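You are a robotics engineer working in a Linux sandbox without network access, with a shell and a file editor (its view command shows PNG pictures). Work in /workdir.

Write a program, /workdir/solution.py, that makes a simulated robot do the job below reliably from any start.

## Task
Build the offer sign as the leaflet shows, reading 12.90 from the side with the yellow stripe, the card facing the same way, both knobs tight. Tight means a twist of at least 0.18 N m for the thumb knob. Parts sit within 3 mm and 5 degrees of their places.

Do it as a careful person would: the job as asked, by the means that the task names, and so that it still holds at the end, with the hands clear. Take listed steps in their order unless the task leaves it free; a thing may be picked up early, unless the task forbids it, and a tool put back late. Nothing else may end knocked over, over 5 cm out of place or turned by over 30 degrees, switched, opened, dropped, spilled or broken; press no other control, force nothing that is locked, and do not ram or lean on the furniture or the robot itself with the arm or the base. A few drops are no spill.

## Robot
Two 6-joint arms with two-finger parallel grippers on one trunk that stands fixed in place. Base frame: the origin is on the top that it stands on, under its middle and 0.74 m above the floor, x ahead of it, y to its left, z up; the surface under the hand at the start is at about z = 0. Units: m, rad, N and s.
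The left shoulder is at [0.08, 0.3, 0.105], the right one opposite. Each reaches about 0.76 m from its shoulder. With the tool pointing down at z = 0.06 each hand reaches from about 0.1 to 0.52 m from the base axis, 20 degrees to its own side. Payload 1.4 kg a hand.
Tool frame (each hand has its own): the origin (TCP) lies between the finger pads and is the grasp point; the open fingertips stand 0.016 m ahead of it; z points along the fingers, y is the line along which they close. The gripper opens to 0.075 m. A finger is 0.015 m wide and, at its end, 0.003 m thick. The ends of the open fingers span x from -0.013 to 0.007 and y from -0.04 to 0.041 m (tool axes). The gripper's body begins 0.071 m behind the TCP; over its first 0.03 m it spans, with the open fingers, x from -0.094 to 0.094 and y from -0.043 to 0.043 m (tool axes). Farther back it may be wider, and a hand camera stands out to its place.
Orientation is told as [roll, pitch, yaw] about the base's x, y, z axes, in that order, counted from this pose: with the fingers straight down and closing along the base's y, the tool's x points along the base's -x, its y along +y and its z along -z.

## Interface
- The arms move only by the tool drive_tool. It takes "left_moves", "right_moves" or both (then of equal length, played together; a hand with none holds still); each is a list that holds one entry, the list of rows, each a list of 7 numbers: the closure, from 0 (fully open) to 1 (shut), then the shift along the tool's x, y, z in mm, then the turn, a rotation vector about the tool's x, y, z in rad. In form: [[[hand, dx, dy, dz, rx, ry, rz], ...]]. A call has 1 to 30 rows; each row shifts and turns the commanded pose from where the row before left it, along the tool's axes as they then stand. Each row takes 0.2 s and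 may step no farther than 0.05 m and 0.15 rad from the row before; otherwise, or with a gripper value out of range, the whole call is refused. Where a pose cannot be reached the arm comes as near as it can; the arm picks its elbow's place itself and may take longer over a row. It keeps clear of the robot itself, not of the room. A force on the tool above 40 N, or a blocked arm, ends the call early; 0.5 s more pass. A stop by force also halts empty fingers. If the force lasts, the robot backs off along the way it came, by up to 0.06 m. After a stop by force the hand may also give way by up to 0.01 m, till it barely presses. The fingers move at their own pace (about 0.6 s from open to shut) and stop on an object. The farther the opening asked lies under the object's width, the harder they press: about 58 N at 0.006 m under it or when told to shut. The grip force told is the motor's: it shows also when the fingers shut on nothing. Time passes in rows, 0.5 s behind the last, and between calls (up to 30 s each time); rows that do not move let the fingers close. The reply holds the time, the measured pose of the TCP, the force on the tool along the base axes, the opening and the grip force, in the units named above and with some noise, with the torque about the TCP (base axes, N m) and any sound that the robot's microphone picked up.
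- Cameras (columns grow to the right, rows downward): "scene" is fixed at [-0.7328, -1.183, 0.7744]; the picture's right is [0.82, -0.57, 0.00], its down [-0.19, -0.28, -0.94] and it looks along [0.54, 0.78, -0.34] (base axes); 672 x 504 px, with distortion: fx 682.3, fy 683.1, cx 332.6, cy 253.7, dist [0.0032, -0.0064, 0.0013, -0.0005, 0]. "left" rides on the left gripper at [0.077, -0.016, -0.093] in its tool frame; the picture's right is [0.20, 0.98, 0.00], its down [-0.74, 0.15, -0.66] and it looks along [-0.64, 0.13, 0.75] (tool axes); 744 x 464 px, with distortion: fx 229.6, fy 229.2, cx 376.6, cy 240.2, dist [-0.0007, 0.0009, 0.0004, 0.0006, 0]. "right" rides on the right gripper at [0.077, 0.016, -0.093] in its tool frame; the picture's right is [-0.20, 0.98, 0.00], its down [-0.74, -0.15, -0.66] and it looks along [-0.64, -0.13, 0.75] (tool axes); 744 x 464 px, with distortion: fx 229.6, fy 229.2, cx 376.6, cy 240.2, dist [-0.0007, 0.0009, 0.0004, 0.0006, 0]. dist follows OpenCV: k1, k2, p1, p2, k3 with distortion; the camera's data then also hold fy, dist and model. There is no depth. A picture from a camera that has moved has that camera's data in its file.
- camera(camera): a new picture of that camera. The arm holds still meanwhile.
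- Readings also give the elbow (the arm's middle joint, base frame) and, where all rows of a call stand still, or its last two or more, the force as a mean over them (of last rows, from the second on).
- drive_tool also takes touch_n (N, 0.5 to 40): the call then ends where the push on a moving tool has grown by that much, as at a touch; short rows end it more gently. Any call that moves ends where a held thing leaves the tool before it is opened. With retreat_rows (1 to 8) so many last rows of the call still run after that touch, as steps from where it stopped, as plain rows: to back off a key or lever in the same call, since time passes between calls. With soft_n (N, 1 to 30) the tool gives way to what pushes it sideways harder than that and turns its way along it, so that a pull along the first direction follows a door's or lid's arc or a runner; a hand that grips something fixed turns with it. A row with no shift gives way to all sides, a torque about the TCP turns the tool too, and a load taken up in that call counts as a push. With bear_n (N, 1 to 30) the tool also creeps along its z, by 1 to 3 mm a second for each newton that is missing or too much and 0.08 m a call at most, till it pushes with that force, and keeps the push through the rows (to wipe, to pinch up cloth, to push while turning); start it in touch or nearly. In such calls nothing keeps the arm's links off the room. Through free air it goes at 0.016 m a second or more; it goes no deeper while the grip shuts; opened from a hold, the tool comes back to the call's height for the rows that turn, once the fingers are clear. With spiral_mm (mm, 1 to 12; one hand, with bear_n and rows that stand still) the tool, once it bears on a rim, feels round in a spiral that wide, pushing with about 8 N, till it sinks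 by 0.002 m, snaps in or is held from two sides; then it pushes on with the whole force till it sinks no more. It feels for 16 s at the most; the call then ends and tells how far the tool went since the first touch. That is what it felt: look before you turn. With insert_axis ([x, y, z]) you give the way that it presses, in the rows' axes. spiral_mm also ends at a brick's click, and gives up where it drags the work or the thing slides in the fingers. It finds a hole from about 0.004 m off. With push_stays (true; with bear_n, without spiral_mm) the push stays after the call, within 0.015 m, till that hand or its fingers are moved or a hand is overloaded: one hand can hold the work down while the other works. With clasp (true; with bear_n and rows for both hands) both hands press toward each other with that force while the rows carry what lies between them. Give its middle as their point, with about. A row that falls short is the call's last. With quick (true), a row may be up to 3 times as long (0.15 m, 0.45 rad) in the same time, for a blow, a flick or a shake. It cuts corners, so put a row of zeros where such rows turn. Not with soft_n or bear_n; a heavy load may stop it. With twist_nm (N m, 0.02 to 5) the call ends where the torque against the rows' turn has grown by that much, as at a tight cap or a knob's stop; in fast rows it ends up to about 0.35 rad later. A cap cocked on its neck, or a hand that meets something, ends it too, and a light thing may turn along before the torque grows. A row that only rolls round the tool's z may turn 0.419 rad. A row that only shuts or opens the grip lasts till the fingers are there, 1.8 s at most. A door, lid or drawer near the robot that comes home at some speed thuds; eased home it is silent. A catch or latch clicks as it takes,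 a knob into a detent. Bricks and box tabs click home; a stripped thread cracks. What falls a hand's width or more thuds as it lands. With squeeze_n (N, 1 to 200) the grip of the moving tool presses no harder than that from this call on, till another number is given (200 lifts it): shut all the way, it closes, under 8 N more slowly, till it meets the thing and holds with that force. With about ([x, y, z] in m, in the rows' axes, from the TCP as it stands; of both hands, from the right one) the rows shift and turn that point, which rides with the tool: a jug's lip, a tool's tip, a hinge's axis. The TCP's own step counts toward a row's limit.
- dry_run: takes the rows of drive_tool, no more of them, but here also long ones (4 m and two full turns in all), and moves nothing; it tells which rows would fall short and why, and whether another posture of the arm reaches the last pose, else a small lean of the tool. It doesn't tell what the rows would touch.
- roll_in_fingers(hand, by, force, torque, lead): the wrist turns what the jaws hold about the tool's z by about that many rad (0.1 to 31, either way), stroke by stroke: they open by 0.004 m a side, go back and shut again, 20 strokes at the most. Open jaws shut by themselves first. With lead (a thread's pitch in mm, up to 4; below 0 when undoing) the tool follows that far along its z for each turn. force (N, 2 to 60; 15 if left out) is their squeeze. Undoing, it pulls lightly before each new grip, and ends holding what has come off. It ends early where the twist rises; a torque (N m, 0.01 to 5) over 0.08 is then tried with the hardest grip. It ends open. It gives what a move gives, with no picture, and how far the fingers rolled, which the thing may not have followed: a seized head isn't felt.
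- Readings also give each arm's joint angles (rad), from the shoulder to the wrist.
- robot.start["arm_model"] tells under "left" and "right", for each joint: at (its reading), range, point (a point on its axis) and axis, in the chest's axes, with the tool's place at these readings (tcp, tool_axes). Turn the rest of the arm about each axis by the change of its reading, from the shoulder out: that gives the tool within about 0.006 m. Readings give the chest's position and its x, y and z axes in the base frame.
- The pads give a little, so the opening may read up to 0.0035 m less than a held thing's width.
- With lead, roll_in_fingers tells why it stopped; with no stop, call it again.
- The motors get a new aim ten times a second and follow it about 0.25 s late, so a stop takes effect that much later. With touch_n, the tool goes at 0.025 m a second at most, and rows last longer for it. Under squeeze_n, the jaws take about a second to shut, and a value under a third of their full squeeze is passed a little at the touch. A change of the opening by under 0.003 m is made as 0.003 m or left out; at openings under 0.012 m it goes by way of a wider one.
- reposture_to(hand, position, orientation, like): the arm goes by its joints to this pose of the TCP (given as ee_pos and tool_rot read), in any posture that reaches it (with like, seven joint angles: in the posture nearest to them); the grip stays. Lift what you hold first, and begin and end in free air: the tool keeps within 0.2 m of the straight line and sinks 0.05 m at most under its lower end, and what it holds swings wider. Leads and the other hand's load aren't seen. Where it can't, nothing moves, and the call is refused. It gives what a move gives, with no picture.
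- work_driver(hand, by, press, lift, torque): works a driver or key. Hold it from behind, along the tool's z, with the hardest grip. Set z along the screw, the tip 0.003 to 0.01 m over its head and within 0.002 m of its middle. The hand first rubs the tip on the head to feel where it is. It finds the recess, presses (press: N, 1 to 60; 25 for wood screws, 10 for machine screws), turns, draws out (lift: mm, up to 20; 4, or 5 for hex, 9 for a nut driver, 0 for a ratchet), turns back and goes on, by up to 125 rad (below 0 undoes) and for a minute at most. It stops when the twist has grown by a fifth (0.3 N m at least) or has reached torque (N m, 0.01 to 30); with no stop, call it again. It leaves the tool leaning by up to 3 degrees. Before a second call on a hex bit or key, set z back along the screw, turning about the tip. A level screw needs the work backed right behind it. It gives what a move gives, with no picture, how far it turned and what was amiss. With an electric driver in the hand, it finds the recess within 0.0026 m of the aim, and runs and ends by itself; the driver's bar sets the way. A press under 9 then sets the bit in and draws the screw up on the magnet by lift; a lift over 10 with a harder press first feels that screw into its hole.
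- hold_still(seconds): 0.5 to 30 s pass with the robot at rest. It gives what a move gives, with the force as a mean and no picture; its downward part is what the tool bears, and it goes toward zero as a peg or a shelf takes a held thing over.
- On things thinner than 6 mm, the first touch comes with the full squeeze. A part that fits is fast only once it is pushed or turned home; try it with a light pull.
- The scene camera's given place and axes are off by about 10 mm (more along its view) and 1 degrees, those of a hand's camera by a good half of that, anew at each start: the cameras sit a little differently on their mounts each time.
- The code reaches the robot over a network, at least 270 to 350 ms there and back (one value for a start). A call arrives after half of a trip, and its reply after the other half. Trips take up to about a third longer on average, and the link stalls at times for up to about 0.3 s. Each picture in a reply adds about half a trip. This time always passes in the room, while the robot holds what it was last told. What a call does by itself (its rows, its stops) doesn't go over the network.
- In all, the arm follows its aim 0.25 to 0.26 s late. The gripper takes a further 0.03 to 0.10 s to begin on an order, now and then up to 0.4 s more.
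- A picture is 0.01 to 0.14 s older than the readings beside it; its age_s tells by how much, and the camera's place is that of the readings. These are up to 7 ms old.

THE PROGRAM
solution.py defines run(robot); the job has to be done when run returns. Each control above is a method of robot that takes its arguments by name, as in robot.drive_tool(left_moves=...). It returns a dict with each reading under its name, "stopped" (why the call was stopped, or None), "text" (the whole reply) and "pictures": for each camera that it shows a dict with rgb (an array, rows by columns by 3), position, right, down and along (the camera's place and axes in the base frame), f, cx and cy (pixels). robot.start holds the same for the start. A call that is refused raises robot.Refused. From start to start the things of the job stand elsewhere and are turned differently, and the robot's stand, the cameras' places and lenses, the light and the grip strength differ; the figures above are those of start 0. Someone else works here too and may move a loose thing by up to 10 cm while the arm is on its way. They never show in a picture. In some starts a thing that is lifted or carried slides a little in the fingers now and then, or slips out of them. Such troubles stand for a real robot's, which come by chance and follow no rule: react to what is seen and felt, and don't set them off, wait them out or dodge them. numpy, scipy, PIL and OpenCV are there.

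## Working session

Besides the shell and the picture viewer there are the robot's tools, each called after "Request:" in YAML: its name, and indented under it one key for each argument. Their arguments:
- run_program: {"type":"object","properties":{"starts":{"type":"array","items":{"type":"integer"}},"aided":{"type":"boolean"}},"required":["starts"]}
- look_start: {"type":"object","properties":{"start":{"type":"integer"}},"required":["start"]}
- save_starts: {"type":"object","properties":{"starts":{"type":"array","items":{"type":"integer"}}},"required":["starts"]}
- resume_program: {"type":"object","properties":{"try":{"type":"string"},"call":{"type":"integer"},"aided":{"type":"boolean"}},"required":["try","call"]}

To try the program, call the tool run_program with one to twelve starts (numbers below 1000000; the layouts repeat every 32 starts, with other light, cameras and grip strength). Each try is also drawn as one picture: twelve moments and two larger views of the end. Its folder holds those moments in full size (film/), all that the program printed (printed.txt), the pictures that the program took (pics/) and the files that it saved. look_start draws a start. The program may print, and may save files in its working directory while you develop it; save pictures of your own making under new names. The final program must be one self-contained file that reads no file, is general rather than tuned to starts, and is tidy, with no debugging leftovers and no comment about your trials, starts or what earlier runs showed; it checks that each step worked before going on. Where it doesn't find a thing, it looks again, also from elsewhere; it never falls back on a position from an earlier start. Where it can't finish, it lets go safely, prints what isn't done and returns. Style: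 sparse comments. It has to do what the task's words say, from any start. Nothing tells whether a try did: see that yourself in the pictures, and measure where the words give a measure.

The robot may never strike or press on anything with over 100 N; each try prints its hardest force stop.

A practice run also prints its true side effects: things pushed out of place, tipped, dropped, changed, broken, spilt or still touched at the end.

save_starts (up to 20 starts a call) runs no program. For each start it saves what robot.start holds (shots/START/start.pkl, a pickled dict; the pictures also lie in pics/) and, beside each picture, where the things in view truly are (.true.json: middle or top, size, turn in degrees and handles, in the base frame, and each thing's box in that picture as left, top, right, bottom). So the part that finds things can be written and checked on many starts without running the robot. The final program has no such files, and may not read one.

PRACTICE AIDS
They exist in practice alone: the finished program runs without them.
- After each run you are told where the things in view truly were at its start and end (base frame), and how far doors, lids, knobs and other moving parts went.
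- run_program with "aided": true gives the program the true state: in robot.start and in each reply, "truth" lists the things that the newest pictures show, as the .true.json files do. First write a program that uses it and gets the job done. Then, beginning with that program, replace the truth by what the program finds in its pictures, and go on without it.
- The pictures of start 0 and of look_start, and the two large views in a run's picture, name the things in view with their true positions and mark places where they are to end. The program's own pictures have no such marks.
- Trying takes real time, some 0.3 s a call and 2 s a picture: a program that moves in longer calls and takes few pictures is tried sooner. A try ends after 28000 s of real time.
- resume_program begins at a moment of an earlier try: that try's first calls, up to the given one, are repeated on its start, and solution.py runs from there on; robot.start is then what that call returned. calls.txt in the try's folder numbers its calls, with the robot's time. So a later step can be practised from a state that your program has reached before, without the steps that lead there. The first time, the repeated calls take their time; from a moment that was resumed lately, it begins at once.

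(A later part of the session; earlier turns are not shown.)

Request:
run_program:
  starts: [164,167,182,183,184,185,186,187,188,189,190,191]
  aided: true

```text
start 164: the program ran to its end; ended at 2390 s after 1030 calls; force stops 0; side effects: none; picture: runs/035_start164/film.png
truly, at the start (base frame, m): tile rail middle [0.054, 0.719, 0.007], turned -82.0 degrees; card rail middle [0.325, 0.818, 0.01], turned -107.0 degrees; top rail middle [0.591, 0.759, 0.006], turned -45.0 degrees; sign post middle [0.34, 0.497, 0.091], turned -92.0 degrees; sign post middle [0.338, 0.437, 0.091], turned -92.0 degrees; offer card middle [0.383, 0.466, 0.043], turned -92.0 degrees; figure one tile middle [0.247, 0.094, 0.025], turned -163.0 degrees; figure two tile middle [0.133, 0.345, 0.025], turned 77.0 degrees; decimal point tile middle [0.103, 0.122, 0.025], turned 114.0 degrees; figure nine tile middle [0.162, 0.097, 0.025], turned 116.0 degrees; figure zero tile middle [0.405, 0.304, 0.025], turned -135.0 degrees; thumb knob middle [0.343, 0.661, 0.01], turned 90.0 degrees; back stop middle [0.38, -0.325, 0.048], turned -90.0 degrees; back stop middle [0.42, -0.325, 0.048], turned -90.0 degrees; back stop middle [0.46, -0.325, 0.048], turned -90.0 degrees; slotted plate holder middle [0.42, -0.26, 0.008], turned -90.0 degrees
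truly, at the end (base frame, m): tile rail middle [0.25, 0.45, 0.047], turned -90.0 degrees; card rail middle [0.25, 0.45, 0.104], turned -90.0 degrees; top rail middle [0.25, 0.451, 0.168], turned 90.0 degrees; sign post middle [0.25, 0.55, 0.099], turned -3.0 degrees; sign post middle [0.25, 0.35, 0.099], turned -93.0 degrees; offer card middle [0.25, 0.45, 0.136], turned -90.0 degrees; figure one tile middle [0.25, 0.514, 0.073], turned -90.0 degrees; figure two tile middle [0.25, 0.481, 0.073], turned -90.0 degrees; decimal point tile middle [0.25, 0.455, 0.073], turned -90.0 degrees; figure nine tile middle [0.25, 0.429, 0.073], turned -90.0 degrees; figure zero tile middle [0.25, 0.392, 0.073], turned -90.0 degrees; thumb knob middle [0.25, 0.35, 0.184], turned 35.0 degrees; thumb knob middle [0.25, 0.55, 0.184], turned 84.0 degrees; sign base middle [0.25, 0.45, 0.018], turned -90.0 degrees; post holder middle [0.36, 0.466, 0.012], turned -91.0 degrees; lane divider middle [0.27, -0.293, 0.026], turned -91.0 degrees
BAD []
DONE
cpu 113 calls 1030 rss 490

start 167: the program ran to its end; ended at 2630 s after 1122 calls; force stops 0; side effects: none; picture: runs/035_start167/film.png
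truly, at the start (base frame, m): tile rail middle [0.102, 0.722, 0.007], turned 80.0 degrees; card rail middle [0.283, 0.787, 0.01], turned 52.0 degrees; top rail middle [0.506, 0.64, 0.006], turned 124.0 degrees; sign post middle [0.355, 0.431, 0.091], turned -89.0 degrees; sign post middle [0.356, 0.371, 0.091], turned -89.0 degrees; offer card middle [0.399, 0.402, 0.043], turned -89.0 degrees; figure one tile middle [0.416, 0.129, 0.025], turned 126.0 degrees; figure two tile middle [0.404, 0.227, 0.025], turned 44.0 degrees; decimal point tile middle [0.48, 0.279, 0.025], turned 118.0 degrees; figure nine tile middle [0.321, 0.242, 0.025], turned 45.0 degrees; figure zero tile middle [0.132, 0.491, 0.025], turned 92.0 degrees; thumb knob middle [0.328, 0.654, 0.01], turned 166.0 degrees; thumb knob middle [0.279, 0.646, 0.01], turned -11.0 degrees; back stop middle [0.38, -0.325, 0.048], turned -90.0 degrees; back stop middle [0.42, -0.325, 0.048], turned -90.0 degrees; back stop middle [0.46, -0.325, 0.048], turned -90.0 degrees
truly, at the end (base frame, m): tile rail middle [0.25, 0.45, 0.047], turned 90.0 degrees; card rail middle [0.25, 0.45, 0.104], turned 90.0 degrees; top rail middle [0.25, 0.451, 0.168], turned 90.0 degrees; sign post middle [0.25, 0.55, 0.099], turned -2.0 degrees; sign post middle [0.25, 0.35, 0.099], turned -92.0 degrees; offer card middle [0.25, 0.45, 0.136], turned -90.0 degrees; figure one tile middle [0.251, 0.514, 0.073], turned -90.0 degrees; figure two tile middle [0.25, 0.481, 0.073], turned -90.0 degrees; decimal point tile middle [0.25, 0.455, 0.073], turned -91.0 degrees; figure nine tile middle [0.25, 0.428, 0.073], turned -90.0 degrees; figure zero tile middle [0.249, 0.391, 0.073], turned -90.0 degrees; thumb knob middle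 [0.25, 0.55, 0.184], turned 147.0 degrees; thumb knob middle [0.25, 0.35, 0.184], turned -25.0 degrees; sign base middle [0.25, 0.45, 0.018], turned -90.0 degrees; lane divider middle [0.27, -0.293, 0.026], turned -91.0 degrees; back stop middle [0.38, -0.325, 0.048], turned -90.0 degrees
BAD []
DONE
cpu 128 calls 1122 rss 514

start 182: the program ran to its end; ended at 2536 s after 1139 calls; force stops 0; side effects: none; picture: runs/035_start182/film.png
truly, at the start (base frame, m): tile rail middle [0.176, 0.51, 0.007], turned -50.0 degrees; card rail middle [0.378, 0.427, 0.01], turned -86.0 degrees; top rail middle [0.469, 0.411, 0.006], turned -82.0 degrees; sign post middle [0.363, 0.095, 0.091], turned -98.0 degrees; sign post middle [0.355, 0.036, 0.091], turned -98.0 degrees; offer card middle [0.403, 0.06, 0.043], turned -98.0 degrees; figure one tile middle [0.248, -0.204, 0.025], turned 61.0 degrees; figure two tile middle [0.527, 0.15, 0.025], turned 25.0 degrees; decimal point tile middle [0.082, 0.129, 0.025], turned 43.0 degrees; figure nine tile middle [0.126, 0.077, 0.025], turned -15.0 degrees; figure zero tile middle [0.4, -0.262, 0.025], turned 178.0 degrees; thumb knob middle [0.142, 0.246, 0.01], turned -143.0 degrees; thumb knob middle [0.235, 0.365, 0.01], turned 68.0 degrees; figure three tile middle [0.315, -0.2, 0.025], turned -86.0 degrees; sign base middle [0.25, 0.15, 0.018], turned -90.0 degrees; offer sign leaflet middle [0.58, -0.129, 0.133], turned -92.0 degrees
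truly, at the end (base frame, m): tile rail middle [0.25, 0.15, 0.047], turned 90.0 degrees; card rail middle [0.25, 0.15, 0.104], turned -90.0 degrees; top rail middle [0.25, 0.15, 0.168], turned 90.0 degrees; sign post middle [0.25, 0.25, 0.099], turned -93.0 degrees; sign post middle [0.25, 0.05, 0.099], turned 177.0 degrees; offer card middle [0.25, 0.15, 0.136], turned -90.0 degrees; figure one tile middle [0.25, 0.214, 0.073], turned -90.0 degrees; figure two tile middle [0.25, 0.181, 0.073], turned -90.0 degrees; decimal point tile middle [0.25, 0.154, 0.073], turned -90.0 degrees; figure nine tile middle [0.25, 0.128, 0.073], turned -90.0 degrees; figure zero tile middle [0.25, 0.089, 0.073], turned -90.0 degrees; thumb knob middle [0.25, 0.05, 0.184], turned -79.0 degrees; thumb knob middle [0.25, 0.25, 0.184], turned 84.0 degrees; lane divider middle [0.27, -0.499, 0.026], turned -92.0 degrees; lane divider middle [0.27, -0.546, 0.026], turned -89.0 degrees; lane divider middle [0.27, -0.593, 0.026], turned -91.0 degrees
BAD []
DONE
cpu 133 calls 1139 rss 456

start 183: the program ran to its end; ended at 2539 s after 1149 calls; force stops 0; side effects: none; picture: runs/035_start183/film.png
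truly, at the start (base frame, m): tile rail middle [0.21, 0.481, 0.007], turned -85.0 degrees; card rail middle [0.321, 0.37, 0.01], turned -89.0 degrees; top rail middle [0.456, 0.453, 0.006], turned 62.0 degrees; sign post middle [0.335, 0.15, 0.091], turned -83.0 degrees; sign post middle [0.342, 0.09, 0.091], turned -83.0 degrees; offer card middle [0.382, 0.126, 0.043], turned -83.0 degrees; figure one tile middle [0.233, -0.128, 0.025], turned -112.0 degrees; decimal point tile middle [0.344, -0.216, 0.025], turned -109.0 degrees; figure nine tile middle [0.106, 0.056, 0.025], turned -2.0 degrees; figure zero tile middle [0.173, -0.314, 0.025], turned 33.0 degrees; thumb knob middle [0.11, 0.169, 0.01], turned -26.0 degrees; thumb knob middle [0.263, 0.387, 0.01], turned 174.0 degrees; figure three tile middle [0.265, -0.25, 0.025], turned -86.0 degrees; post holder middle [0.359, 0.123, 0.012], turned -83.0 degrees; figure six tile middle [0.185, -0.18, 0.025], turned -92.0 degrees; peach price fence middle [0.41, -0.565, 0.026], turned -90.0 degrees
truly, at the end (base frame, m): tile rail middle [0.2, 0.1, 0.047], turned 90.0 degrees; card rail middle [0.2, 0.1, 0.104], turned -90.0 degrees; top rail middle [0.201, 0.101, 0.168], turned -90.0 degrees; sign post middle [0.2, 0.2, 0.099], turned -93.0 degrees; sign post middle [0.2, 0.0, 0.099], turned 178.0 degrees; offer card middle [0.2, 0.101, 0.136], turned -90.0 degrees; figure one tile middle [0.2, 0.164, 0.073], turned -90.0 degrees; figure two tile middle [0.2, 0.13, 0.073], turned -90.0 degrees; decimal point tile middle [0.2, 0.104, 0.073], turned -90.0 degrees; figure nine tile middle [0.2, 0.077, 0.073], turned -90.0 degrees; figure zero tile middle [0.199, 0.04, 0.073], turned -90.0 degrees; thumb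 knob middle [0.2, 0.0, 0.184], turned -69.0 degrees; thumb knob middle [0.2, 0.2, 0.184], turned 98.0 degrees; lane divider middle [0.22, -0.549, 0.026], turned -92.0 degrees; violet price fence middle [0.33, -0.565, 0.026], turned -90.0 degrees; aloe price fence middle [0.37, -0.565, 0.026], turned -90.0 degrees
BAD []
DONE
cpu 133 calls 1149 rss 530

start 184: the program ran to its end; ended at 2494 s after 1102 calls; force stops 0; side effects: none; picture: runs/035_start184/film.png
truly, at the start (base frame, m): tile rail middle [0.364, 0.358, 0.007], turned -96.0 degrees; card rail middle [0.262, 0.444, 0.01], turned -90.0 degrees; top rail middle [0.568, 0.318, 0.006], turned -2.0 degrees; sign post middle [0.335, 0.126, 0.091], turned -90.0 degrees; offer card middle [0.378, 0.096, 0.043], turned -90.0 degrees; figure one tile middle [0.363, -0.244, 0.025], turned 111.0 degrees; figure three tile middle [0.315, -0.2, 0.025], turned -86.0 degrees; post holder middle [0.354, 0.096, 0.012], turned -90.0 degrees; offer sign leaflet middle [0.57, -0.123, 0.133], turned -93.0 degrees; violet price fence middle [0.38, -0.515, 0.026], turned -90.0 degrees; aloe price fence middle [0.42, -0.515, 0.026], turned -90.0 degrees; peach price fence middle [0.46, -0.515, 0.026], turned -90.0 degrees; lane divider middle [0.27, -0.499, 0.026], turned -92.0 degrees; slotted plate holder middle [0.42, -0.56, 0.008], turned -90.0 degrees; lane divider middle [0.27, -0.546, 0.026], turned -89.0 degrees; back stop middle [0.38, -0.625, 0.048], turned -90.0 degrees
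truly, at the end (base frame, m): tile rail middle [0.25, 0.15, 0.047], turned 90.0 degrees; card rail middle [0.25, 0.15, 0.104], turned 90.0 degrees; top rail middle [0.251, 0.149, 0.168], turned -90.0 degrees; sign post middle [0.25, 0.25, 0.099], turned -92.0 degrees; sign post middle [0.25, 0.05, 0.099], turned 177.0 degrees; offer card middle [0.25, 0.15, 0.136], turned -90.0 degrees; figure one tile middle [0.25, 0.214, 0.073], turned -90.0 degrees; figure two tile middle [0.25, 0.18, 0.073], turned -90.0 degrees; decimal point tile middle [0.25, 0.154, 0.073], turned -90.0 degrees; figure nine tile middle [0.25, 0.127, 0.073], turned -90.0 degrees; figure zero tile middle [0.25, 0.089, 0.073], turned -90.0 degrees; thumb knob middle [0.25, 0.05, 0.184], turned 115.0 degrees; thumb knob middle [0.25, 0.25, 0.184], turned -37.0 degrees; violet price fence middle [0.38, -0.515, 0.026], turned -90.0 degrees; back stop middle [0.38, -0.625, 0.048], turned -90.0 degrees; aloe price fence middle [0.42, -0.515, 0.026], turned -90.0 degrees
BAD []
DONE
cpu 114 calls 1102 rss 510

start 185: the program ran to its end; ended at 1188 s after 525 calls; force stops 0; side effects: none; picture: runs/035_start185/film.png
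truly, at the start (base frame, m): tile rail middle [0.459, 0.37, 0.007], turned -91.0 degrees; card rail middle [0.258, 0.528, 0.01], turned 156.0 degrees; top rail middle [0.58, 0.279, 0.006], turned -116.0 degrees; sign post middle [0.355, 0.206, 0.091], turned -89.0 degrees; sign post middle [0.355, 0.146, 0.091], turned -89.0 degrees; offer card middle [0.399, 0.177, 0.043], turned -89.0 degrees; figure one tile middle [0.13, -0.025, 0.025], turned 144.0 degrees; figure two tile middle [0.254, -0.062, 0.025], turned 50.0 degrees; decimal point tile middle [0.05, -0.099, 0.025], turned -88.0 degrees; figure nine tile middle [0.308, -0.255, 0.025], turned 166.0 degrees; figure zero tile middle [0.142, -0.165, 0.025], turned 154.0 degrees; thumb knob middle [0.229, 0.329, 0.01], turned -21.0 degrees; thumb knob middle [0.57, 0.458, 0.01], turned -19.0 degrees; post holder middle [0.375, 0.177, 0.012], turned -89.0 degrees; figure three tile middle [0.315, -0.2, 0.025], turned -86.0 degrees; offer sign leaflet middle [0.573, -0.15, 0.133], turned -92.0 degrees
truly, at the end (base frame, m): tile rail middle [0.25, 0.15, 0.047], turned 90.0 degrees; card rail middle [0.258, 0.528, 0.01], turned 156.0 degrees; top rail middle [0.231, 0.411, 0.006], turned -30.0 degrees; sign post middle [0.25, 0.25, 0.099], turned -90.0 degrees; sign post middle [0.25, 0.05, 0.099], turned 180.0 degrees; figure one tile middle [0.155, 0.036, 0.025], turned -99.0 degrees; figure two tile middle [0.249, 0.175, 0.073], turned -90.0 degrees; decimal point tile middle [0.25, 0.149, 0.073], turned -90.0 degrees; figure nine tile middle [0.249, 0.123, 0.073], turned -90.0 degrees; figure zero tile middle [0.142, -0.165, 0.025], turned 154.0 degrees; thumb knob middle [0.229, 0.329, 0.01],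 turned -21.0 degrees; lane divider middle [0.27, -0.499, 0.026], turned -92.0 degrees; lane divider middle [0.27, -0.546, 0.026], turned -89.0 degrees; lane divider middle [0.27, -0.593, 0.026], turned -91.0 degrees; violet price fence middle [0.38, -0.515, 0.026], turned -90.0 degrees; back stop middle [0.38, -0.625, 0.048], turned -90.0 degrees
BAD []
FAILED in the price OutOfReach('the tile . is out of reach')
cpu 82 calls 525 rss 498

start 186: the program ran to its end; ended at 2949 s after 1278 calls; force stops 0; side effects: none; picture: runs/035_start186/film.png
truly, at the start (base frame, m): tile rail middle [0.244, 0.203, 0.007], turned -77.0 degrees; card rail middle [0.329, 0.152, 0.01], turned 100.0 degrees; top rail middle [0.496, 0.078, 0.006], turned -37.0 degrees; sign post middle [0.385, -0.11, 0.091], turned -90.0 degrees; sign post middle [0.385, -0.17, 0.091], turned -90.0 degrees; offer card middle [0.429, -0.14, 0.043], turned -90.0 degrees; figure one tile middle [0.144, -0.467, 0.025], turned 107.0 degrees; figure two tile middle [0.13, -0.398, 0.025], turned 153.0 degrees; decimal point tile middle [0.4, -0.309, 0.025], turned -58.0 degrees; figure nine tile middle [0.493, -0.141, 0.025], turned -140.0 degrees; figure zero tile middle [0.333, -0.245, 0.025], turned 112.0 degrees; thumb knob middle [0.116, 0.166, 0.01], turned -128.0 degrees; post holder middle [0.405, -0.14, 0.012], turned -90.0 degrees; offer sign leaflet middle [0.625, -0.297, 0.133], turned -90.0 degrees; figure six tile middle [0.235, -0.43, 0.025], turned -92.0 degrees; sign base middle [0.25, -0.15, 0.018], turned -90.0 degrees
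truly, at the end (base frame, m): tile rail middle [0.25, -0.15, 0.047], turned -90.0 degrees; card rail middle [0.25, -0.15, 0.104], turned 90.0 degrees; top rail middle [0.251, -0.149, 0.168], turned -90.0 degrees; sign post middle [0.25, -0.05, 0.099], turned -2.0 degrees; sign post middle [0.25, -0.25, 0.099], turned -93.0 degrees; offer card middle [0.25, -0.15, 0.136], turned -90.0 degrees; figure one tile middle [0.25, -0.086, 0.073], turned -90.0 degrees; figure two tile middle [0.25, -0.119, 0.073], turned -90.0 degrees; decimal point tile middle [0.25, -0.145, 0.073], turned -90.0 degrees; figure nine tile middle [0.25, -0.171, 0.073], turned -90.0 degrees; figure zero tile middle [0.25, -0.208, 0.073], turned -90.0 degrees; thumb knob middle [0.25, -0.05, 0.184], turned -62.0 degrees; thumb knob middle [0.25, -0.25, 0.184], turned -53.0 degrees; figure six tile middle [0.235, -0.43, 0.025], turned -92.0 degrees; figure three tile middle [0.315, -0.5, 0.025], turned -86.0 degrees
BAD []
DONE
cpu 154 calls 1278 rss 525

start 187: the program ran to its end; ended at 2540 s after 1113 calls; force stops 0; side effects: none; picture: runs/035_start187/film.png
truly, at the start (base frame, m): tile rail middle [0.418, -0.015, 0.007], turned -3.0 degrees; card rail middle [0.266, 0.185, 0.01], turned 104.0 degrees; top rail middle [0.469, 0.168, 0.006], turned -2.0 degrees; sign post middle [0.356, -0.163, 0.091], turned -92.0 degrees; sign post middle [0.353, -0.223, 0.091], turned -92.0 degrees; offer card middle [0.399, -0.195, 0.043], turned -92.0 degrees; figure one tile middle [0.173, -0.377, 0.025], turned -25.0 degrees; figure two tile middle [0.055, -0.447, 0.025], turned 164.0 degrees; decimal point tile middle [0.378, -0.504, 0.025], turned 131.0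 degrees; figure nine tile middle [0.264, -0.369, 0.025], turned -150.0 degrees; figure zero tile middle [0.111, -0.604, 0.025], turned 166.0 degrees; thumb knob middle [0.193, 0.066, 0.01], turned -69.0 degrees; thumb knob middle [0.051, -0.145, 0.01], turned 85.0 degrees; post holder middle [0.375, -0.194, 0.012], turned -92.0 degrees; offer sign leaflet middle [0.569, -0.357, 0.133], turned -87.0 degrees; sign base middle [0.2, -0.2, 0.018], turned -90.0 degrees
truly, at the end (base frame, m): tile rail middle [0.2, -0.2, 0.047], turned 90.0 degrees; card rail middle [0.2, -0.2, 0.104], turned 90.0 degrees; top rail middle [0.2, -0.199, 0.168], turned -90.0 degrees; sign post middle [0.2, -0.1, 0.099], turned -92.0 degrees; sign post middle [0.2, -0.3, 0.099], turned -93.0 degrees; offer card middle [0.2, -0.2, 0.136], turned -90.0 degrees; figure one tile middle [0.2, -0.136, 0.073], turned -90.0 degrees; figure two tile middle [0.2, -0.169, 0.073], turned -90.0 degrees; decimal point tile middle [0.199, -0.196, 0.073], turned -90.0 degrees; figure nine tile middle [0.2, -0.222, 0.073], turned -90.0 degrees; figure zero tile middle [0.2, -0.26, 0.073], turned -90.0 degrees; thumb knob middle [0.2, -0.1, 0.184], turned -68.0 degrees; thumb knob middle [0.2, -0.3, 0.184], turned 46.0 degrees; figure six tile middle [0.185, -0.48, 0.025], turned -92.0 degrees; figure three tile middle [0.265, -0.55, 0.025], turned -86.0 degrees; sign base middle [0.2, -0.2, 0.018], turned -90.0 degrees
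BAD []
DONE
cpu 116 calls 1113 rss 469

start 188: the program ran to its end; ended at 2855 s after 1291 calls; force stops 0; side effects: none; picture: runs/035_start188/film.png
truly, at the start (base frame, m): tile rail middle [0.197, 0.155, 0.007], turned 6.0 degrees; card rail middle [0.402, 0.255, 0.01], turned -83.0 degrees; top rail middle [0.57, 0.098, 0.006], turned 137.0 degrees; sign post middle [0.385, 0.017, 0.091], turned -84.0 degrees; sign post middle [0.391, -0.043, 0.091], turned -84.0 degrees; offer card middle [0.432, -0.008, 0.043], turned -84.0 degrees; figure one tile middle [0.345, -0.329, 0.025], turned -74.0 degrees; figure two tile middle [0.098, -0.111, 0.025], turned -35.0 degrees; decimal point tile middle [0.421, -0.293, 0.025], turned -130.0 degrees; figure nine tile middle [0.253, -0.266, 0.025], turned 24.0 degrees; figure zero tile middle [0.174, -0.378, 0.025], turned 27.0 degrees; thumb knob middle [0.08, 0.002, 0.01], turned 11.0 degrees; thumb knob middle [0.201, 0.226, 0.01], turned -142.0 degrees; figure three tile middle [0.315, -0.4, 0.025], turned -86.0 degrees; figure six tile middle [0.235, -0.33, 0.025], turned -92.0 degrees; offer sign leaflet middle [0.616, -0.279, 0.133], turned -94.0 degrees
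truly, at the end (base frame, m): tile rail middle [0.25, -0.05, 0.047], turned -90.0 degrees; card rail middle [0.25, -0.05, 0.104], turned -90.0 degrees; top rail middle [0.25, -0.05, 0.168], turned 90.0 degrees; sign post middle [0.25, 0.05, 0.099], turned -92.0 degrees; sign post middle [0.249, -0.15, 0.099], turned -92.0 degrees; offer card middle [0.25, -0.05, 0.136], turned -90.0 degrees; figure one tile middle [0.25, 0.014, 0.073], turned -90.0 degrees; figure two tile middle [0.25, -0.019, 0.073], turned -90.0 degrees; decimal point tile middle [0.25, -0.046, 0.073], turned -91.0 degrees; figure nine tile middle [0.249, -0.073, 0.073], turned -91.0 degrees; figure zero tile middle [0.249, -0.11, 0.073], turned -91.0 degrees; thumb knob middle [0.249, -0.15, 0.184], turned -120.0 degrees; thumb knob middle [0.249, 0.05, 0.184], turned -135.0 degrees; figure three tile middle [0.315, -0.4, 0.025], turned -86.0 degrees; figure six tile middle [0.235, -0.33, 0.025], turned -92.0 degrees; lane divider middle [0.27, -0.699, 0.026], turned -92.0 degrees
BAD []
DONE
cpu 136 calls 1291 rss 528

start 189: the program ran to its end; ended at 1316 s after 1601 calls; force stops 0; side effects: none; picture: runs/035_start189/film.png
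truly, at the start (base frame, m): tile rail middle [0.227, 0.35, 0.007], turned -75.0 degrees; card rail middle [0.332, 0.322, 0.01], turned -99.0 degrees; top rail middle [0.425, 0.464, 0.006], turned -73.0 degrees; sign post middle [0.295, 0.114, 0.091], turned -92.0 degrees; sign post middle [0.293, 0.054, 0.091], turned -92.0 degrees; offer card middle [0.338, 0.082, 0.043], turned -92.0 degrees; figure one tile middle [0.32, -0.062, 0.025], turned 112.0 degrees; figure two tile middle [0.148, -0.24, 0.025], turned 117.0 degrees; decimal point tile middle [0.407, -0.047, 0.025], turned -90.0 degrees; figure nine tile middle [0.268, -0.186, 0.025], turned -159.0 degrees; figure zero tile middle [0.368, -0.149, 0.025], turned -27.0 degrees; thumb knob middle [0.508, 0.294, 0.01], turned 10.0 degrees; thumb knob middle [0.127, 0.432, 0.01], turned -14.0 degrees; figure three tile middle [0.265, -0.3, 0.025], turned -86.0 degrees; offer sign leaflet middle [0.574, -0.15, 0.133], turned -90.0 degrees; figure six tile middle [0.185, -0.23, 0.025], turned -92.0 degrees
truly, at the end (base frame, m): tile rail middle [0.199, 0.05, 0.047], turned -90.0 degrees; card rail middle [0.332, 0.322, 0.01], turned -99.0 degrees; top rail middle [0.425, 0.464, 0.006], turned -73.0 degrees; sign post middle [0.2, 0.15, 0.099], turned -90.0 degrees; sign post middle [0.2, -0.05, 0.099], turned -180.0 degrees; offer card middle [0.338, 0.082, 0.043], turned -93.0 degrees; figure one tile middle [0.32, -0.062, 0.025], turned 112.0 degrees; figure two tile middle [0.148, -0.24, 0.025], turned 117.0 degrees; decimal point tile middle [0.199, 0.053, 0.073], turned -89.0 degrees; figure nine tile middle [0.268, -0.186, 0.025], turned -159.0 degrees; figure zero tile middle [0.368, -0.149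, 0.025], turned -27.0 degrees; thumb knob middle [0.508, 0.294, 0.01], turned 10.0 degrees; lane divider middle [0.22, -0.599, 0.026], turned -92.0 degrees; violet price fence middle [0.33, -0.615, 0.026], turned -90.0 degrees; lane divider middle [0.22, -0.693, 0.026], turned -91.0 degrees; figure three tile middle [0.265, -0.3, 0.025], turned -86.0 degrees
BAD []
FAILED in the price OutOfReach('the tile 2 is out of reach')
cpu 185 calls 1601 rss 409

start 190: the program ran to its end; ended at 2984 s after 1337 calls; force stops 0; side effects: none; picture: runs/035_start190/film.png
truly, at the start (base frame, m): tile rail middle [0.098, 0.071, 0.007], turned -34.0 degrees; card rail middle [0.242, 0.111, 0.01], turned -60.0 degrees; top rail middle [0.287, 0.223, 0.006], turned 139.0 degrees; sign post middle [0.404, -0.053, 0.091], turned -46.0 degrees; sign post middle [0.446, -0.096, 0.091], turned -46.0 degrees; offer card middle [0.456, -0.044, 0.043], turned -46.0 degrees; figure one tile middle [0.35, -0.351, 0.025], turned 175.0 degrees; figure two tile middle [0.494, -0.003, 0.025], turned 99.0 degrees; decimal point tile middle [0.611, -0.266, 0.025], turned -125.0 degrees; figure nine tile middle [0.71, -0.404, 0.025], turned -63.0 degrees; figure zero tile middle [0.529, -0.23, 0.025], turned -13.0 degrees; thumb knob middle [0.243, -0.01, 0.01], turned 125.0 degrees; thumb knob middle [0.083, -0.149, 0.01], turned -48.0 degrees; sign base middle [0.354, -0.212, 0.018], turned -45.0 degrees; figure six tile middle [0.541, -0.421, 0.025], turned -47.0 degrees; post holder middle [0.439, -0.061, 0.012], turned -46.0 degrees
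truly, at the end (base frame, m): tile rail middle [0.354, -0.212, 0.047], turned -45.0 degrees; card rail middle [0.354, -0.212, 0.104], turned 135.0 degrees; top rail middle [0.354, -0.212, 0.168], turned 135.0 degrees; sign post middle [0.283, -0.141, 0.099], turned -47.0 degrees; sign post middle [0.424, -0.283, 0.099], turned -48.0 degrees; offer card middle [0.354, -0.212, 0.136], turned -45.0 degrees; figure one tile middle [0.309, -0.167, 0.073], turned -45.0 degrees; figure two tile middle [0.332, -0.191, 0.073], turned -45.0 degrees; decimal point tile middle [0.351, -0.209, 0.073], turned -45.0 degrees; figure nine tile middle [0.371, -0.229, 0.073], turned -45.0 degrees; figure zero tile middle [0.397, -0.256, 0.073], turned -45.0 degrees; thumb knob middle [0.424, -0.283, 0.184], turned 15.0 degrees; thumb knob middle [0.283, -0.142, 0.184], turned 132.0 degrees
BAD []
DONE
cpu 165 calls 1337 rss 522

start 191: the program ran to its end; ended at 2569 s after 1084 calls; force stops 0; side effects: none; picture: runs/035_start191/film.png
truly, at the start (base frame, m): tile rail middle [0.22, 0.37, 0.007], turned 104.0 degrees; card rail middle [0.542, 0.275, 0.01], turned 77.0 degrees; top rail middle [0.378, 0.333, 0.006], turned 90.0 degrees; sign post middle [0.356, 0.066, 0.091], turned -96.0 degrees; sign post middle [0.35, 0.006, 0.091], turned -96.0 degrees; offer card middle [0.397, 0.032, 0.043], turned -96.0 degrees; figure one tile middle [0.419, -0.279, 0.025], turned 173.0 degrees; figure two tile middle [0.381, -0.184, 0.025], turned -97.0 degrees; decimal point tile middle [0.503, 0.129, 0.025], turned 10.0 degrees; figure nine tile middle [0.481, -0.024, 0.025], turned -37.0 degrees; figure zero tile middle [0.141, -0.299, 0.025],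 turned -130.0 degrees; thumb knob middle [0.451, 0.412, 0.01], turned 6.0 degrees; thumb knob middle [0.136, 0.068, 0.01], turned 63.0 degrees; figure three tile middle [0.315, -0.3, 0.025], turned -86.0 degrees; offer sign leaflet middle [0.624, -0.15, 0.133], turned -90.0 degrees; post holder middle [0.373, 0.034, 0.012], turned -96.0 degrees
truly, at the end (base frame, m): tile rail middle [0.25, 0.05, 0.047], turned 90.0 degrees; card rail middle [0.25, 0.05, 0.104], turned -90.0 degrees; top rail middle [0.251, 0.05, 0.168], turned 90.0 degrees; sign post middle [0.25, 0.15, 0.099], turned -91.0 degrees; offer card middle [0.25, 0.05, 0.136], turned -90.0 degrees; figure one tile middle [0.25, 0.114, 0.073], turned -90.0 degrees; figure two tile middle [0.25, 0.079, 0.073], turned -90.0 degrees; decimal point tile middle [0.25, 0.052, 0.073], turned -90.0 degrees; figure nine tile middle [0.25, 0.026, 0.073], turned -91.0 degrees; figure zero tile middle [0.25, -0.011, 0.073], turned -90.0 degrees; thumb knob middle [0.25, 0.15, 0.184], turned -58.0 degrees; thumb knob middle [0.25, -0.05, 0.184], turned 45.0 degrees; lane divider middle [0.27, -0.599, 0.026], turned -92.0 degrees; lane divider middle [0.27, -0.646, 0.026], turned -89.0 degrees; figure three tile middle [0.315, -0.3, 0.025], turned -86.0 degrees; violet price fence middle [0.38, -0.615, 0.026], turned -90.0 degrees
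BAD []
DONE
cpu 130 calls 1084 rss 490
```

```bash
cd /workdir; export OMP_NUM_THREADS=1; for s in 164 167 182 183 184 185 186 187 188 189 190 191; do echo == $s; grep "trouble\|found" runs/035_start$s/log.txt | grep -v ODD | cut -c1-150; done; grep -v "ODD\|residual" runs/035_start185/log.txt | sed -n '/the price/,$p' | grep -v "check\| at \| gap \|watch" | cut -c1-160 | head -90
```

```text
== 164
 145 found None top rail bel [-254.7, 250.5, 6.0] tilt [-0.3, -0.7] yaw -119.9 err [-0.7, 0.5, 0.0] 0.1 t0
 171 found None top rail bel [-226.4, 227.4, 5.9] tilt [-0.1, -0.4] yaw -104.8 err [-0.4, 0.4, -0.1] 0.2 t0
== 167
 154 found None top rail bel [-222.6, 173.5, 6.0] tilt [0.6, 0.1] yaw 10.9 err [-0.6, 0.5, 0.0] -0.1 t0
== 182
 539 trouble: the tile 0 does not go in None tile 0 bel [58.4, -1.1, 77.1] tilt [9.0, -6.9] yaw 0.5 err [-0.6, -1.1, 3.1] 0.5 t1 hand [3.3, -0.9, 34.3
== 183
 320 trouble: the hand does not get to the tile 2 None tile 2 bel [245.0, 99.0, 24.9] tilt [-0.6, -6.0] yaw -148.5 err [1.0, 1.0, -0.1] -0.5 t0
== 184
== 185
 504 trouble: the tile 1 does not go in None tile 1 bel [-62.5, 3.4, 78.4] tilt [12.9, 1.2] yaw 0.1 err [-0.5, -2.6, -0.6] 1.1 t1 hand [19.0, -2.3, 20
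== 186
 159 trouble: the post does not go in None post bel [-100.6, -0.9, 102.0] tilt [9.9, 0.8] yaw 90.2 err [-0.6, -0.9, 3.0] 0.2 t0 hand [3.7, -0.9, 15.2]
 394 trouble: the tile 2 is not where it was None tile 2 bel [-169.7, -107.7, 25.0] tilt [0.0, 0.0] yaw 15.0 err [-7.7, 28.3, 18.0] -0.0 t90
 426 found None tile 2 bel [-162.8, -136.5, 7.8] tilt [250.3, -968.2] yaw 14.5 err [-0.8, -0.5, 0.8] -0.5 t90
== 187
== 188
 702 trouble: the top rail does not go in None top rail bel [0.1, -0.6, 185.4] tilt [-15.8, -10.2] yaw -0.4 err [1.1, 3.4, -1.6] 1.6 t2 hand [-54.0, -
 742 trouble: the top rail does not go in None top rail bel [-1.2, -1.4, 184.7] tilt [-10.4, -1.0] yaw -0.2 err [-0.2, 2.6, -2.3] 0.8 t2 hand [-54.6, 
 774 trouble: the top rail does not go in None top rail bel [0.0, -0.4, 184.6] tilt [-13.2, -5.4] yaw 0.0 err [0.0, 2.6, -2.4] 1.0 t2 hand [-54.9, 0.0
 797 trouble: the top rail does not go in None top rail bel [3.4, -1.2, 184.5] tilt [-18.3, -6.9] yaw -0.5 err [0.4, 2.8, -1.5] 1.5 t2 hand [-54.0, -0
== 189
== 190
 394 trouble: the hand does not get to the tile 9 None tile 9 bel [389.9, 122.9, 24.7] tilt [-4.1, -3.3] yaw -19.3 err [2.4, 6.9, -0.3] -1.3 t0
 672 trouble: the card does not go in None card bel [2.0, 0.5, 141.8] tilt [-21.2, -15.9] yaw 0.2 err [-2.9, 1.2, -0.2] 0.2 t3 hand [1.8, -1.0, 17.6]
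 698 trouble: the card does not go in None card bel [3.6, 0.5, 143.1] tilt [-16.9, -14.6] yaw -0.1 err [-2.0, 1.9, 0.1] 0.9 t2 hand [1.6, -0.7, 17.7]
 800 trouble: the top rail does not go in None top rail bel [-2.0, -1.2, 193.4] tilt [-14.3, 2.4] yaw 179.8 err [0.9, 3.1, 2.4] 0.8 t1 hand [-20.7, -2
 847 trouble: the top rail does not go in None top rail bel [1.7, -0.7, 188.1] tilt [-24.2, -1.8] yaw -179.8 err [-1.1, 2.2, 1.1] 1.2 t2 hand [-22.5, 
 888 trouble: the top rail does not go in None top rail bel [1.9, 1.6, 188.2] tilt [-19.2, -6.5] yaw -179.5 err [-0.2, 5.1, 0.2] 1.5 t2 hand [-22.1, -
== 191
 641 trouble: the top rail is not where it was None top rail bel [-283.6, 128.6, 5.8] tilt [0.1, 2.1] yaw 179.9
 657 found None top rail bel [-203.2, 67.8, 6.0] tilt [-0.4, 0.1] yaw -0.5 err [-0.2, -0.2, -0.0] 0.5 t0
===== the price call 272 cpu 60 clock 654.3
 273 plan [1.3115 1.     1.     0.    ] tile . bel [250.2, -200.9, 25.1] tilt [-1.4, 3.2] yaw 0.6 err [1.2, -0.9, 0.1] -1.4 t0
 290 lifted None tile . bel [249.0, -200.0, 47.6] tilt [17.1, -20.2] yaw 0.4 err [1.0, 0.0, 0.6] -0.6 t1 hand [-0.7, 1.1, 15.2]
 296 both [1.     0.8261] tile . bel [-4.1, -33.1, 114.0] tilt [-2.0, 9.5] yaw 0.8 err [-0.1, -0.1, 1.0] -0.2 t1 hand [0.2, -0.1, 14.9]
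 299 both [0.9545 0.875 ] tile . bel [-4.1, -34.6, 86.1] tilt [8.1, 15.1] yaw -0.0 err [-0.1, 0.4, 0.1] -0.0 t1 hand [0.7, -0.0, 14.2]
 305 both [0.8947 0.8333] tile . bel [-4.0, -33.8, 86.9] tilt [1.3, 2.2] yaw 0.0 err [-0.0, 0.2, -0.1] 0.0 t0 hand [0.3, 0.0, 14.3]
 306 down 0.014 -0.0005 tile . bel [-3.9, -16.3, 86.2] tilt [1.1, 3.0] yaw -0.3 err [0.1, 0.7, 0.2] -0.3 t1 hand [0.8, 0.1, 14.6]
 307 down 0.010 0.0003 tile . bel [-3.2, 0.1, 82.9] tilt [2.0, 1.1] yaw -0.4 err [-0.2, 1.1, -0.1] -0.4 t1 hand [1.2, -0.1, 14.4]
 308 down 0.010 0.0006 tile . bel [-3.6, -0.3, 83.2] tilt [1.6, 4.8] yaw -0.3 err [0.4, 0.7, 0.2] -0.3 t1 hand [0.8, 0.5, 14.7]
 309 down 0.000 0.0003 tile . bel [-3.6, 0.5, 72.9] tilt [2.3, 4.2] yaw -0.3 err [0.4, 1.5, -0.1] -0.3 t1 hand [1.6, 0.4, 14.5]
 313 both [0.9333 0.8529] tile . bel [-3.7, -0.9, 74.3] tilt [-1.7, 1.8] yaw -0.2 err [0.3, 0.1, 1.3] -0.2 t0
 313 plan [0.9632 1.     1.     0.    ] tile 2 bel [213.3, 4.9, 24.9] tilt [-2.0, -2.6] yaw 136.5 err [1.3, 0.9, -0.1] -3.5 t0
 329 lifted None tile 2 bel [211.6, 5.4, 47.1] tilt [-2.4, 4.3] yaw 140.0 err [-0.4, 1.4, 0.1] 0.0 t1 hand [-2.9, 1.1, 26.2]
 336 both [0.9167 0.8485] tile 2 bel [-40.5, -0.3, 147.6] tilt [-18.5, 12.6] yaw 0.1 err [-0.5, 0.7, 1.6] 0.1 t1 hand [-3.0, -0.5, 26.1]
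 339 both [0.7941 0.9062] tile 2 bel [-35.6, -0.9, 129.9] tilt [-8.3, 1.1] yaw -0.5 err [0.4, 0.1, 0.9] -0.5 t1 hand [-2.3, -0.0, 25.1]
 347 both [0.8824 0.875 ] tile 2 bel [-37.2, 0.2, 128.5] tilt [3.6, 4.7] yaw 0.4 err [-0.2, 0.2, 1.5] 0.4 t0 hand [-2.7, 0.0, 25.8]
 353 both [0.8529 0.875 ] tile 2 bel [-35.5, -0.6, 128.8] tilt [-2.2, 5.3] yaw -0.3 err [0.5, 0.4, 0.8] -0.3 t0 hand [-2.3, -0.3, 25.0]
 359 both [0.8529 0.875 ] tile 2 bel [-36.3, -0.3, 128.9] tilt [2.1, 3.7] yaw -0.1 err [-0.3, -0.3, 0.9] -0.1 t1 hand [-2.9, 0.4, 25.1]
 360 down 0.010 -0.0007 tile 2 bel [-35.1, -2.0, 82.2] tilt [5.5, 7.9] yaw -0.0 err [-0.1, 1.0, 1.2] -0.0 t1 hand [-2.7, -0.9, 25.3]
 361 down 0.010 0.0 tile 2 bel [-29.6, -0.3, 82.9] tilt [0.5, 1.3] yaw -0.2 err [0.4, 0.7, 0.9] -0.2 t0 hand [-2.2, -0.5, 25.0]
 362 down 0.000 0.0013 tile 2 bel [-30.0, -0.3, 74.1] tilt [4.2, 2.7] yaw -0.2 err [-0.0, 0.7, 1.1] -0.2 t0 hand [-2.6, -0.6, 25.3]
 366 both [0.9524 0.9318] tile 2 bel [-30.2, -0.5, 73.5] tilt [-1.8, 0.3] yaw -0.6 err [-0.2, 0.5, 0.5] -0.6 t0
 366 plan [ 1.3904 -1.      1.      0.    ] tile 9 bel [406.8, 59.1, 24.7] tilt [-3.8, -3.0] yaw -103.7 err [1.8, 1.1, -0.3] 0.3 t0
 380 lifted None tile 9 bel [408.1, 57.7, 49.0] tilt [-4.9, 29.1] yaw -103.4 err [2.1, 2.7, -1.0] -0.4 t1 hand [-8.2, 1.2, 31.9]
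 386 both [0.8333 0.9677] tile 9 bel [54.7, -10.2, 147.6] tilt [-80.9, 25.6] yaw 1.6 err [0.7, 0.8, 0.6] 0.6 t4 hand [-7.7, 0.8, 33.6]
 389 both [0.8654 0.9167] tile 9 bel [28.0, -0.2, 126.7] tilt [-0.3, 10.9] yaw 0.1 err [-0.0, -0.2, 0.7] 1.1 t1 hand [-7.0, -0.2, 33.4]
 397 both [0.9815 0.8333] tile 9 bel [28.7, 1.1, 130.5] tilt [7.0, -0.9] yaw -0.3 err [0.7, 0.1, 0.5] 0.7 t2 hand [-7.5, 0.1, 33.2]
 404 both [0.9808 0.7917] tile 9 bel [29.2, -0.4, 129.1] tilt [-0.1, 0.9] yaw -0.2 err [0.2, 0.6, 1.1] 0.8 t1 hand [-6.9, 0.6, 33.8]
 405 down 0.010 -0.0022 tile 9 bel [27.0, 0.4, 80.6] tilt [0.4, 6.1] yaw -0.3 err [1.0, 1.4, 0.6] 0.7 t1 hand [-7.8, 1.4, 33.5]
 409 down 0.010 0.0034 tile 9 bel [24.2, 0.5, 86.2] tilt [4.2, -7.2] yaw -0.1 err [0.2, 0.5, 1.2] 0.9 t2 hand [-6.8, 0.5, 33.9]
 410  wiggled 0.004 tile 9 bel [23.3, 1.6, 86.8] tilt [5.4, -7.6] yaw -0.2 err [1.3, 0.6, -0.2] 0.8 t2 hand [-8.4, 0.6, 32.9]
 411  wiggled 0.0008 tile 9 bel [22.3, -2.5, 83.6] tilt [-2.0, -2.4] yaw -0.0 err [0.3, -1.5, 0.6] 1.0 t1 hand [-7.2, -1.5, 33.4]
 412 down 0.000 0.0013 tile 9 bel [22.6, -0.6, 74.1] tilt [4.9, -4.8] yaw -0.2 err [0.6, 0.4, 0.1] 0.8 t2 hand [-7.6, 0.4, 32.9]
 416 both [1.     0.9524] tile 9 bel [21.6, -0.4, 73.2] tilt [4.3, 1.7] yaw -0.4 err [-0.4, 0.6, 0.2] 0.6 t0
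 416 plan [ 2.9827 -1.      0.      0.    ] tile 1 bel [175.5, -120.4, 25.0] tilt [-2.6, 3.2] yaw -125.9 err [0.5, -0.4, 0.0] 0.1 t0
 430 lifted None tile 1 bel [175.1, -119.8, 53.1] tilt [-1.7, 5.1] yaw -126.0 err [0.1, 0.2, 0.1] -0.0 t0 hand [-0.7, 0.1, 14.6]
 436 both [1. 1.] tile 1 bel [456.9, 66.6, 73.9] tilt [17.0, 0.4] yaw -87.2 err [0.9, 1.6, -0.1] -0.2 t1 hand [-0.9, 1.4, 14.0]
 442 plan [ 1.4986 -1.      1.      0.    ] tile 1 bel [457.9, 64.3, 25.0] tilt [0.6, 0.2] yaw -87.3 err [1.9, 1.3, 0.0] 0.7 t0
 456 lifted None tile 1 bel [457.5, 65.9, 54.0] tilt [2.1, -6.9] yaw -87.6 err [0.5, 1.9, -0.0] 0.4 t0 hand [19.7, 0.7, 21.0]
 462 both [0.9524 1.    ] tile 1 bel [-57.2, -2.2, 159.5] tilt [14.1, 0.9] yaw -0.3 err [0.8, 0.8, 0.5] 0.7 t1 hand [18.9, 0.9, 22.1]
 465 both [1.     0.9412] tile 1 bel [-66.5, -1.2, 129.5] tilt [-6.3, 3.2] yaw -0.1 err [0.5, -0.2, 0.5] -0.1 t0 hand [19.1, -0.1, 21.5]
 473 both [1.     0.9216] tile 1 bel [-71.4, -0.2, 130.7] tilt [11.9, 0.6] yaw 0.1 err [0.6, -0.2, 0.7] 0.1 t1 hand [19.0, -0.0, 21.8]
 481 both [0.925  0.9318] tile 1 bel [-68.9, 2.1, 122.8] tilt [-14.1, 5.0] yaw -0.2 err [0.1, 0.1, 0.8] 0.8 t0 hand [19.6, 0.2, 21.7]
 489 both [0.8077 0.8293] tile 1 bel [-69.3, -1.5, 120.1] tilt [-13.8, 14.2] yaw 0.5 err [0.7, 0.5, 1.1] 0.5 t0 hand [19.1, 0.9, 22.3]
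 496 down 0.010 -0.0032 tile 1 bel [-72.0, 0.4, 79.7] tilt [-5.6, 4.2] yaw -0.1 err [0.0, -1.6, 0.7] 0.9 t1 hand [19.4, -1.2, 21.6]
 500 down 0.010 -0.0032 tile 1 bel [-63.9, 1.7, 79.7] tilt [4.9, 8.2] yaw 0.0 err [0.1, -1.3, 0.7] 1.0 t1 hand [19.3, -1.0, 21.6]
 501 down 0.000 0.0069 tile 1 bel [-64.0, 1.6, 79.7] tilt [17.7, 3.0] yaw 0.1 err [-0.0, -1.4, 0.7] 1.1 t2 hand [19.4, -1.1, 21.6]
 502  wiggled 0.0069 tile 1 bel [-65.3, 0.8, 79.8] tilt [16.1, -3.6] yaw 0.5 err [-0.3, -2.2, 0.8] 0.5 t2 hand [19.7, -1.9, 21.4]
 503  wiggled 0.007 tile 1 bel [-63.2, 1.5, 79.8] tilt [15.9, 1.3] yaw 0.1 err [-0.2, -2.5, 0.8] 1.1 t1 hand [19.7, -2.2, 21.5]
 504  wiggled 0.0055 tile 1 bel [-62.5, 3.4, 78.4] tilt [12.9, 1.2] yaw 0.1 err [-0.5, -2.6, -0.6] 1.1 t1 hand [19.0, -2.3, 20.3]
 504 trouble: the tile 1 does not go in None tile 1 bel [-62.5, 3.4, 78.4] tilt [12.9, 1.2] yaw 0.1 err [-0.5, -2.6, -0.6] 1.1 t1 hand [19.0, -2.3, 20.3]
 507 both [0.9744 0.84  ] tile 1 bel [-62.9, 7.8, 132.9] tilt [14.0, -11.2] yaw -0.3 err [0.1, -0.2, 0.9] 0.7 t2 hand [19.9, -0.0, 21.4]
 515 both [1.   0.86] tile 1 bel [120.1, -98.8, 72.9] tilt [-1.3, -1.2] yaw -8.2 err [0.1, 0.2, 0.9] 0.8 t1 hand [19.8, 0.3, 21.7]
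 520 plan None tile . bel [-15.3, -1.4, 73.4] tilt [19.9, 39.1] yaw -0.5 err [9.7, -0.4, 0.4] -0.5 t0
 520 plan None tile . bel [-15.3, -1.4, 73.4] tilt [19.9, 39.1] yaw -0.5 err [9.7, -0.4, 0.4] -0.5 t0
Traceback (most recent call last):
  File "solution.py", line 3121, in drive_steps
    step();dump(job,'s%d.pkl'%k,None if k==0 else 3)
    ~~~~^^
  File "solution.py", line 2919, in fit_tiles
    self.install(tile, seats)
    ~~~~~~~~~~~~^^^^^^^^^^^^^
  File "solution.py", line 2877, in install
    raise OutOfReach(f"the {thing.name} is out of reach")
<run_path>.OutOfReach: the tile . is out of reach
```

```bash
cd /workdir; grep -v "ODD\|residual" runs/035_start189/log.txt | sed -n '/the price/,$p' | cut -c1-160 | tail -22 | head -14; grep ODD runs/035_start189/log.txt | tail -3 | cut -c1-900; grep -c dry_run runs/035_start189/calls.txt
```

```text
 256 lifted None tile . bel [93.6, 206.8, 45.4] tilt [12.6, -8.3] yaw -0.8 err [0.6, 1.8, 0.4] 0.2 t1 hand [4.6, 0.6, 14.7]
 258 watch 2.3167
 262 both [0.76 1.  ] tile . bel [-6.3, -1.1, 154.4] tilt [5.2, 11.0] yaw -0.4 err [0.7, -0.1, 1.4] -0.4 t1 hand [4.1, 0.5, 16.0]
 265 both [0.963  0.9375] tile . bel [-4.3, 0.2, 131.7] tilt [-5.6, -3.4] yaw -0.4 err [0.7, 0.2, 0.7] -0.4 t1 hand [3.8, 0.5, 15.3]
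 273 both [0.8846 0.9355] tile . bel [-3.1, 0.6, 129.0] tilt [1.7, 6.1] yaw -0.5 err [0.9, 0.6, 1.0] -0.5 t1 hand [4.0, 0.8, 16.1]
 274 down 0.010 -0.0006 tile . bel [-2.6, 0.2, 82.5] tilt [-0.4, -4.7] yaw -0.1 err [0.4, 1.2, 0.5] -1.1 t1 hand [4.2, 0.3, 15.3]
 275 down 0.010 0.0005 tile . bel [-4.8, -0.6, 83.5] tilt [0.3, -4.5] yaw -0.1 err [0.2, 1.4, 0.5] -1.1 t1 hand [4.5, 0.1, 15.2]
 276 down 0.000 0.0008 tile . bel [-3.0, -0.4, 73.8] tilt [-0.4, -11.7] yaw -0.3 err [1.0, 0.6, 0.8] -1.3 t1 hand [4.0, 0.8, 15.9]
 280 both [0.7568 0.7727] tile . bel [-3.3, -0.7, 73.4] tilt [3.3, -8.0] yaw -0.3 err [-0.3, 0.3, 0.4] -1.3 t0
 872 plan None tile 2 bel [291.8, -52.1, 25.0] tilt [-2.8, 1.3] yaw -153.0 err [1.8, -0.1, -0.0] -0.0 t0
1596 plan None tile 2 bel [291.8, -52.1, 25.0] tilt [-2.8, 1.3] yaw -153.0 err [1.8, -0.1, -0.0] -0.0 t0
Traceback (most recent call last):
  File "solution.py", line 3121, in drive_steps
    step();dump(job,'s%d.pkl'%k,None if k==0 else 3)
ODD 1594 ["right hand would fall short: row 12 (row 12: the arm would meet the robot's body; short by 0.026 m and 0.122 rad; no clear posture reaches the last pose from here; it does with the tool turned by [-0.244, 0.454, -0.087] rad about the base axes)"]
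ODD 1595 ["right hand would fall short: row 12 (row 12: the arm would meet the robot's body; short by 0.027 m and 0.14 rad; no clear posture reaches the last pose from here; it does with the tool turned by [-0.122, 0.227, -0.07] rad about the base axes)"]
ODD 1596 ["right hand would fall short: row 12 (row 12: the arm would meet the robot's body; short by 0.026 m and 0.122 rad; no clear posture reaches the last pose from here; it does with the tool turned by [-0.244, 0.454, -0.087] rad about the base axes)"]
1317
```

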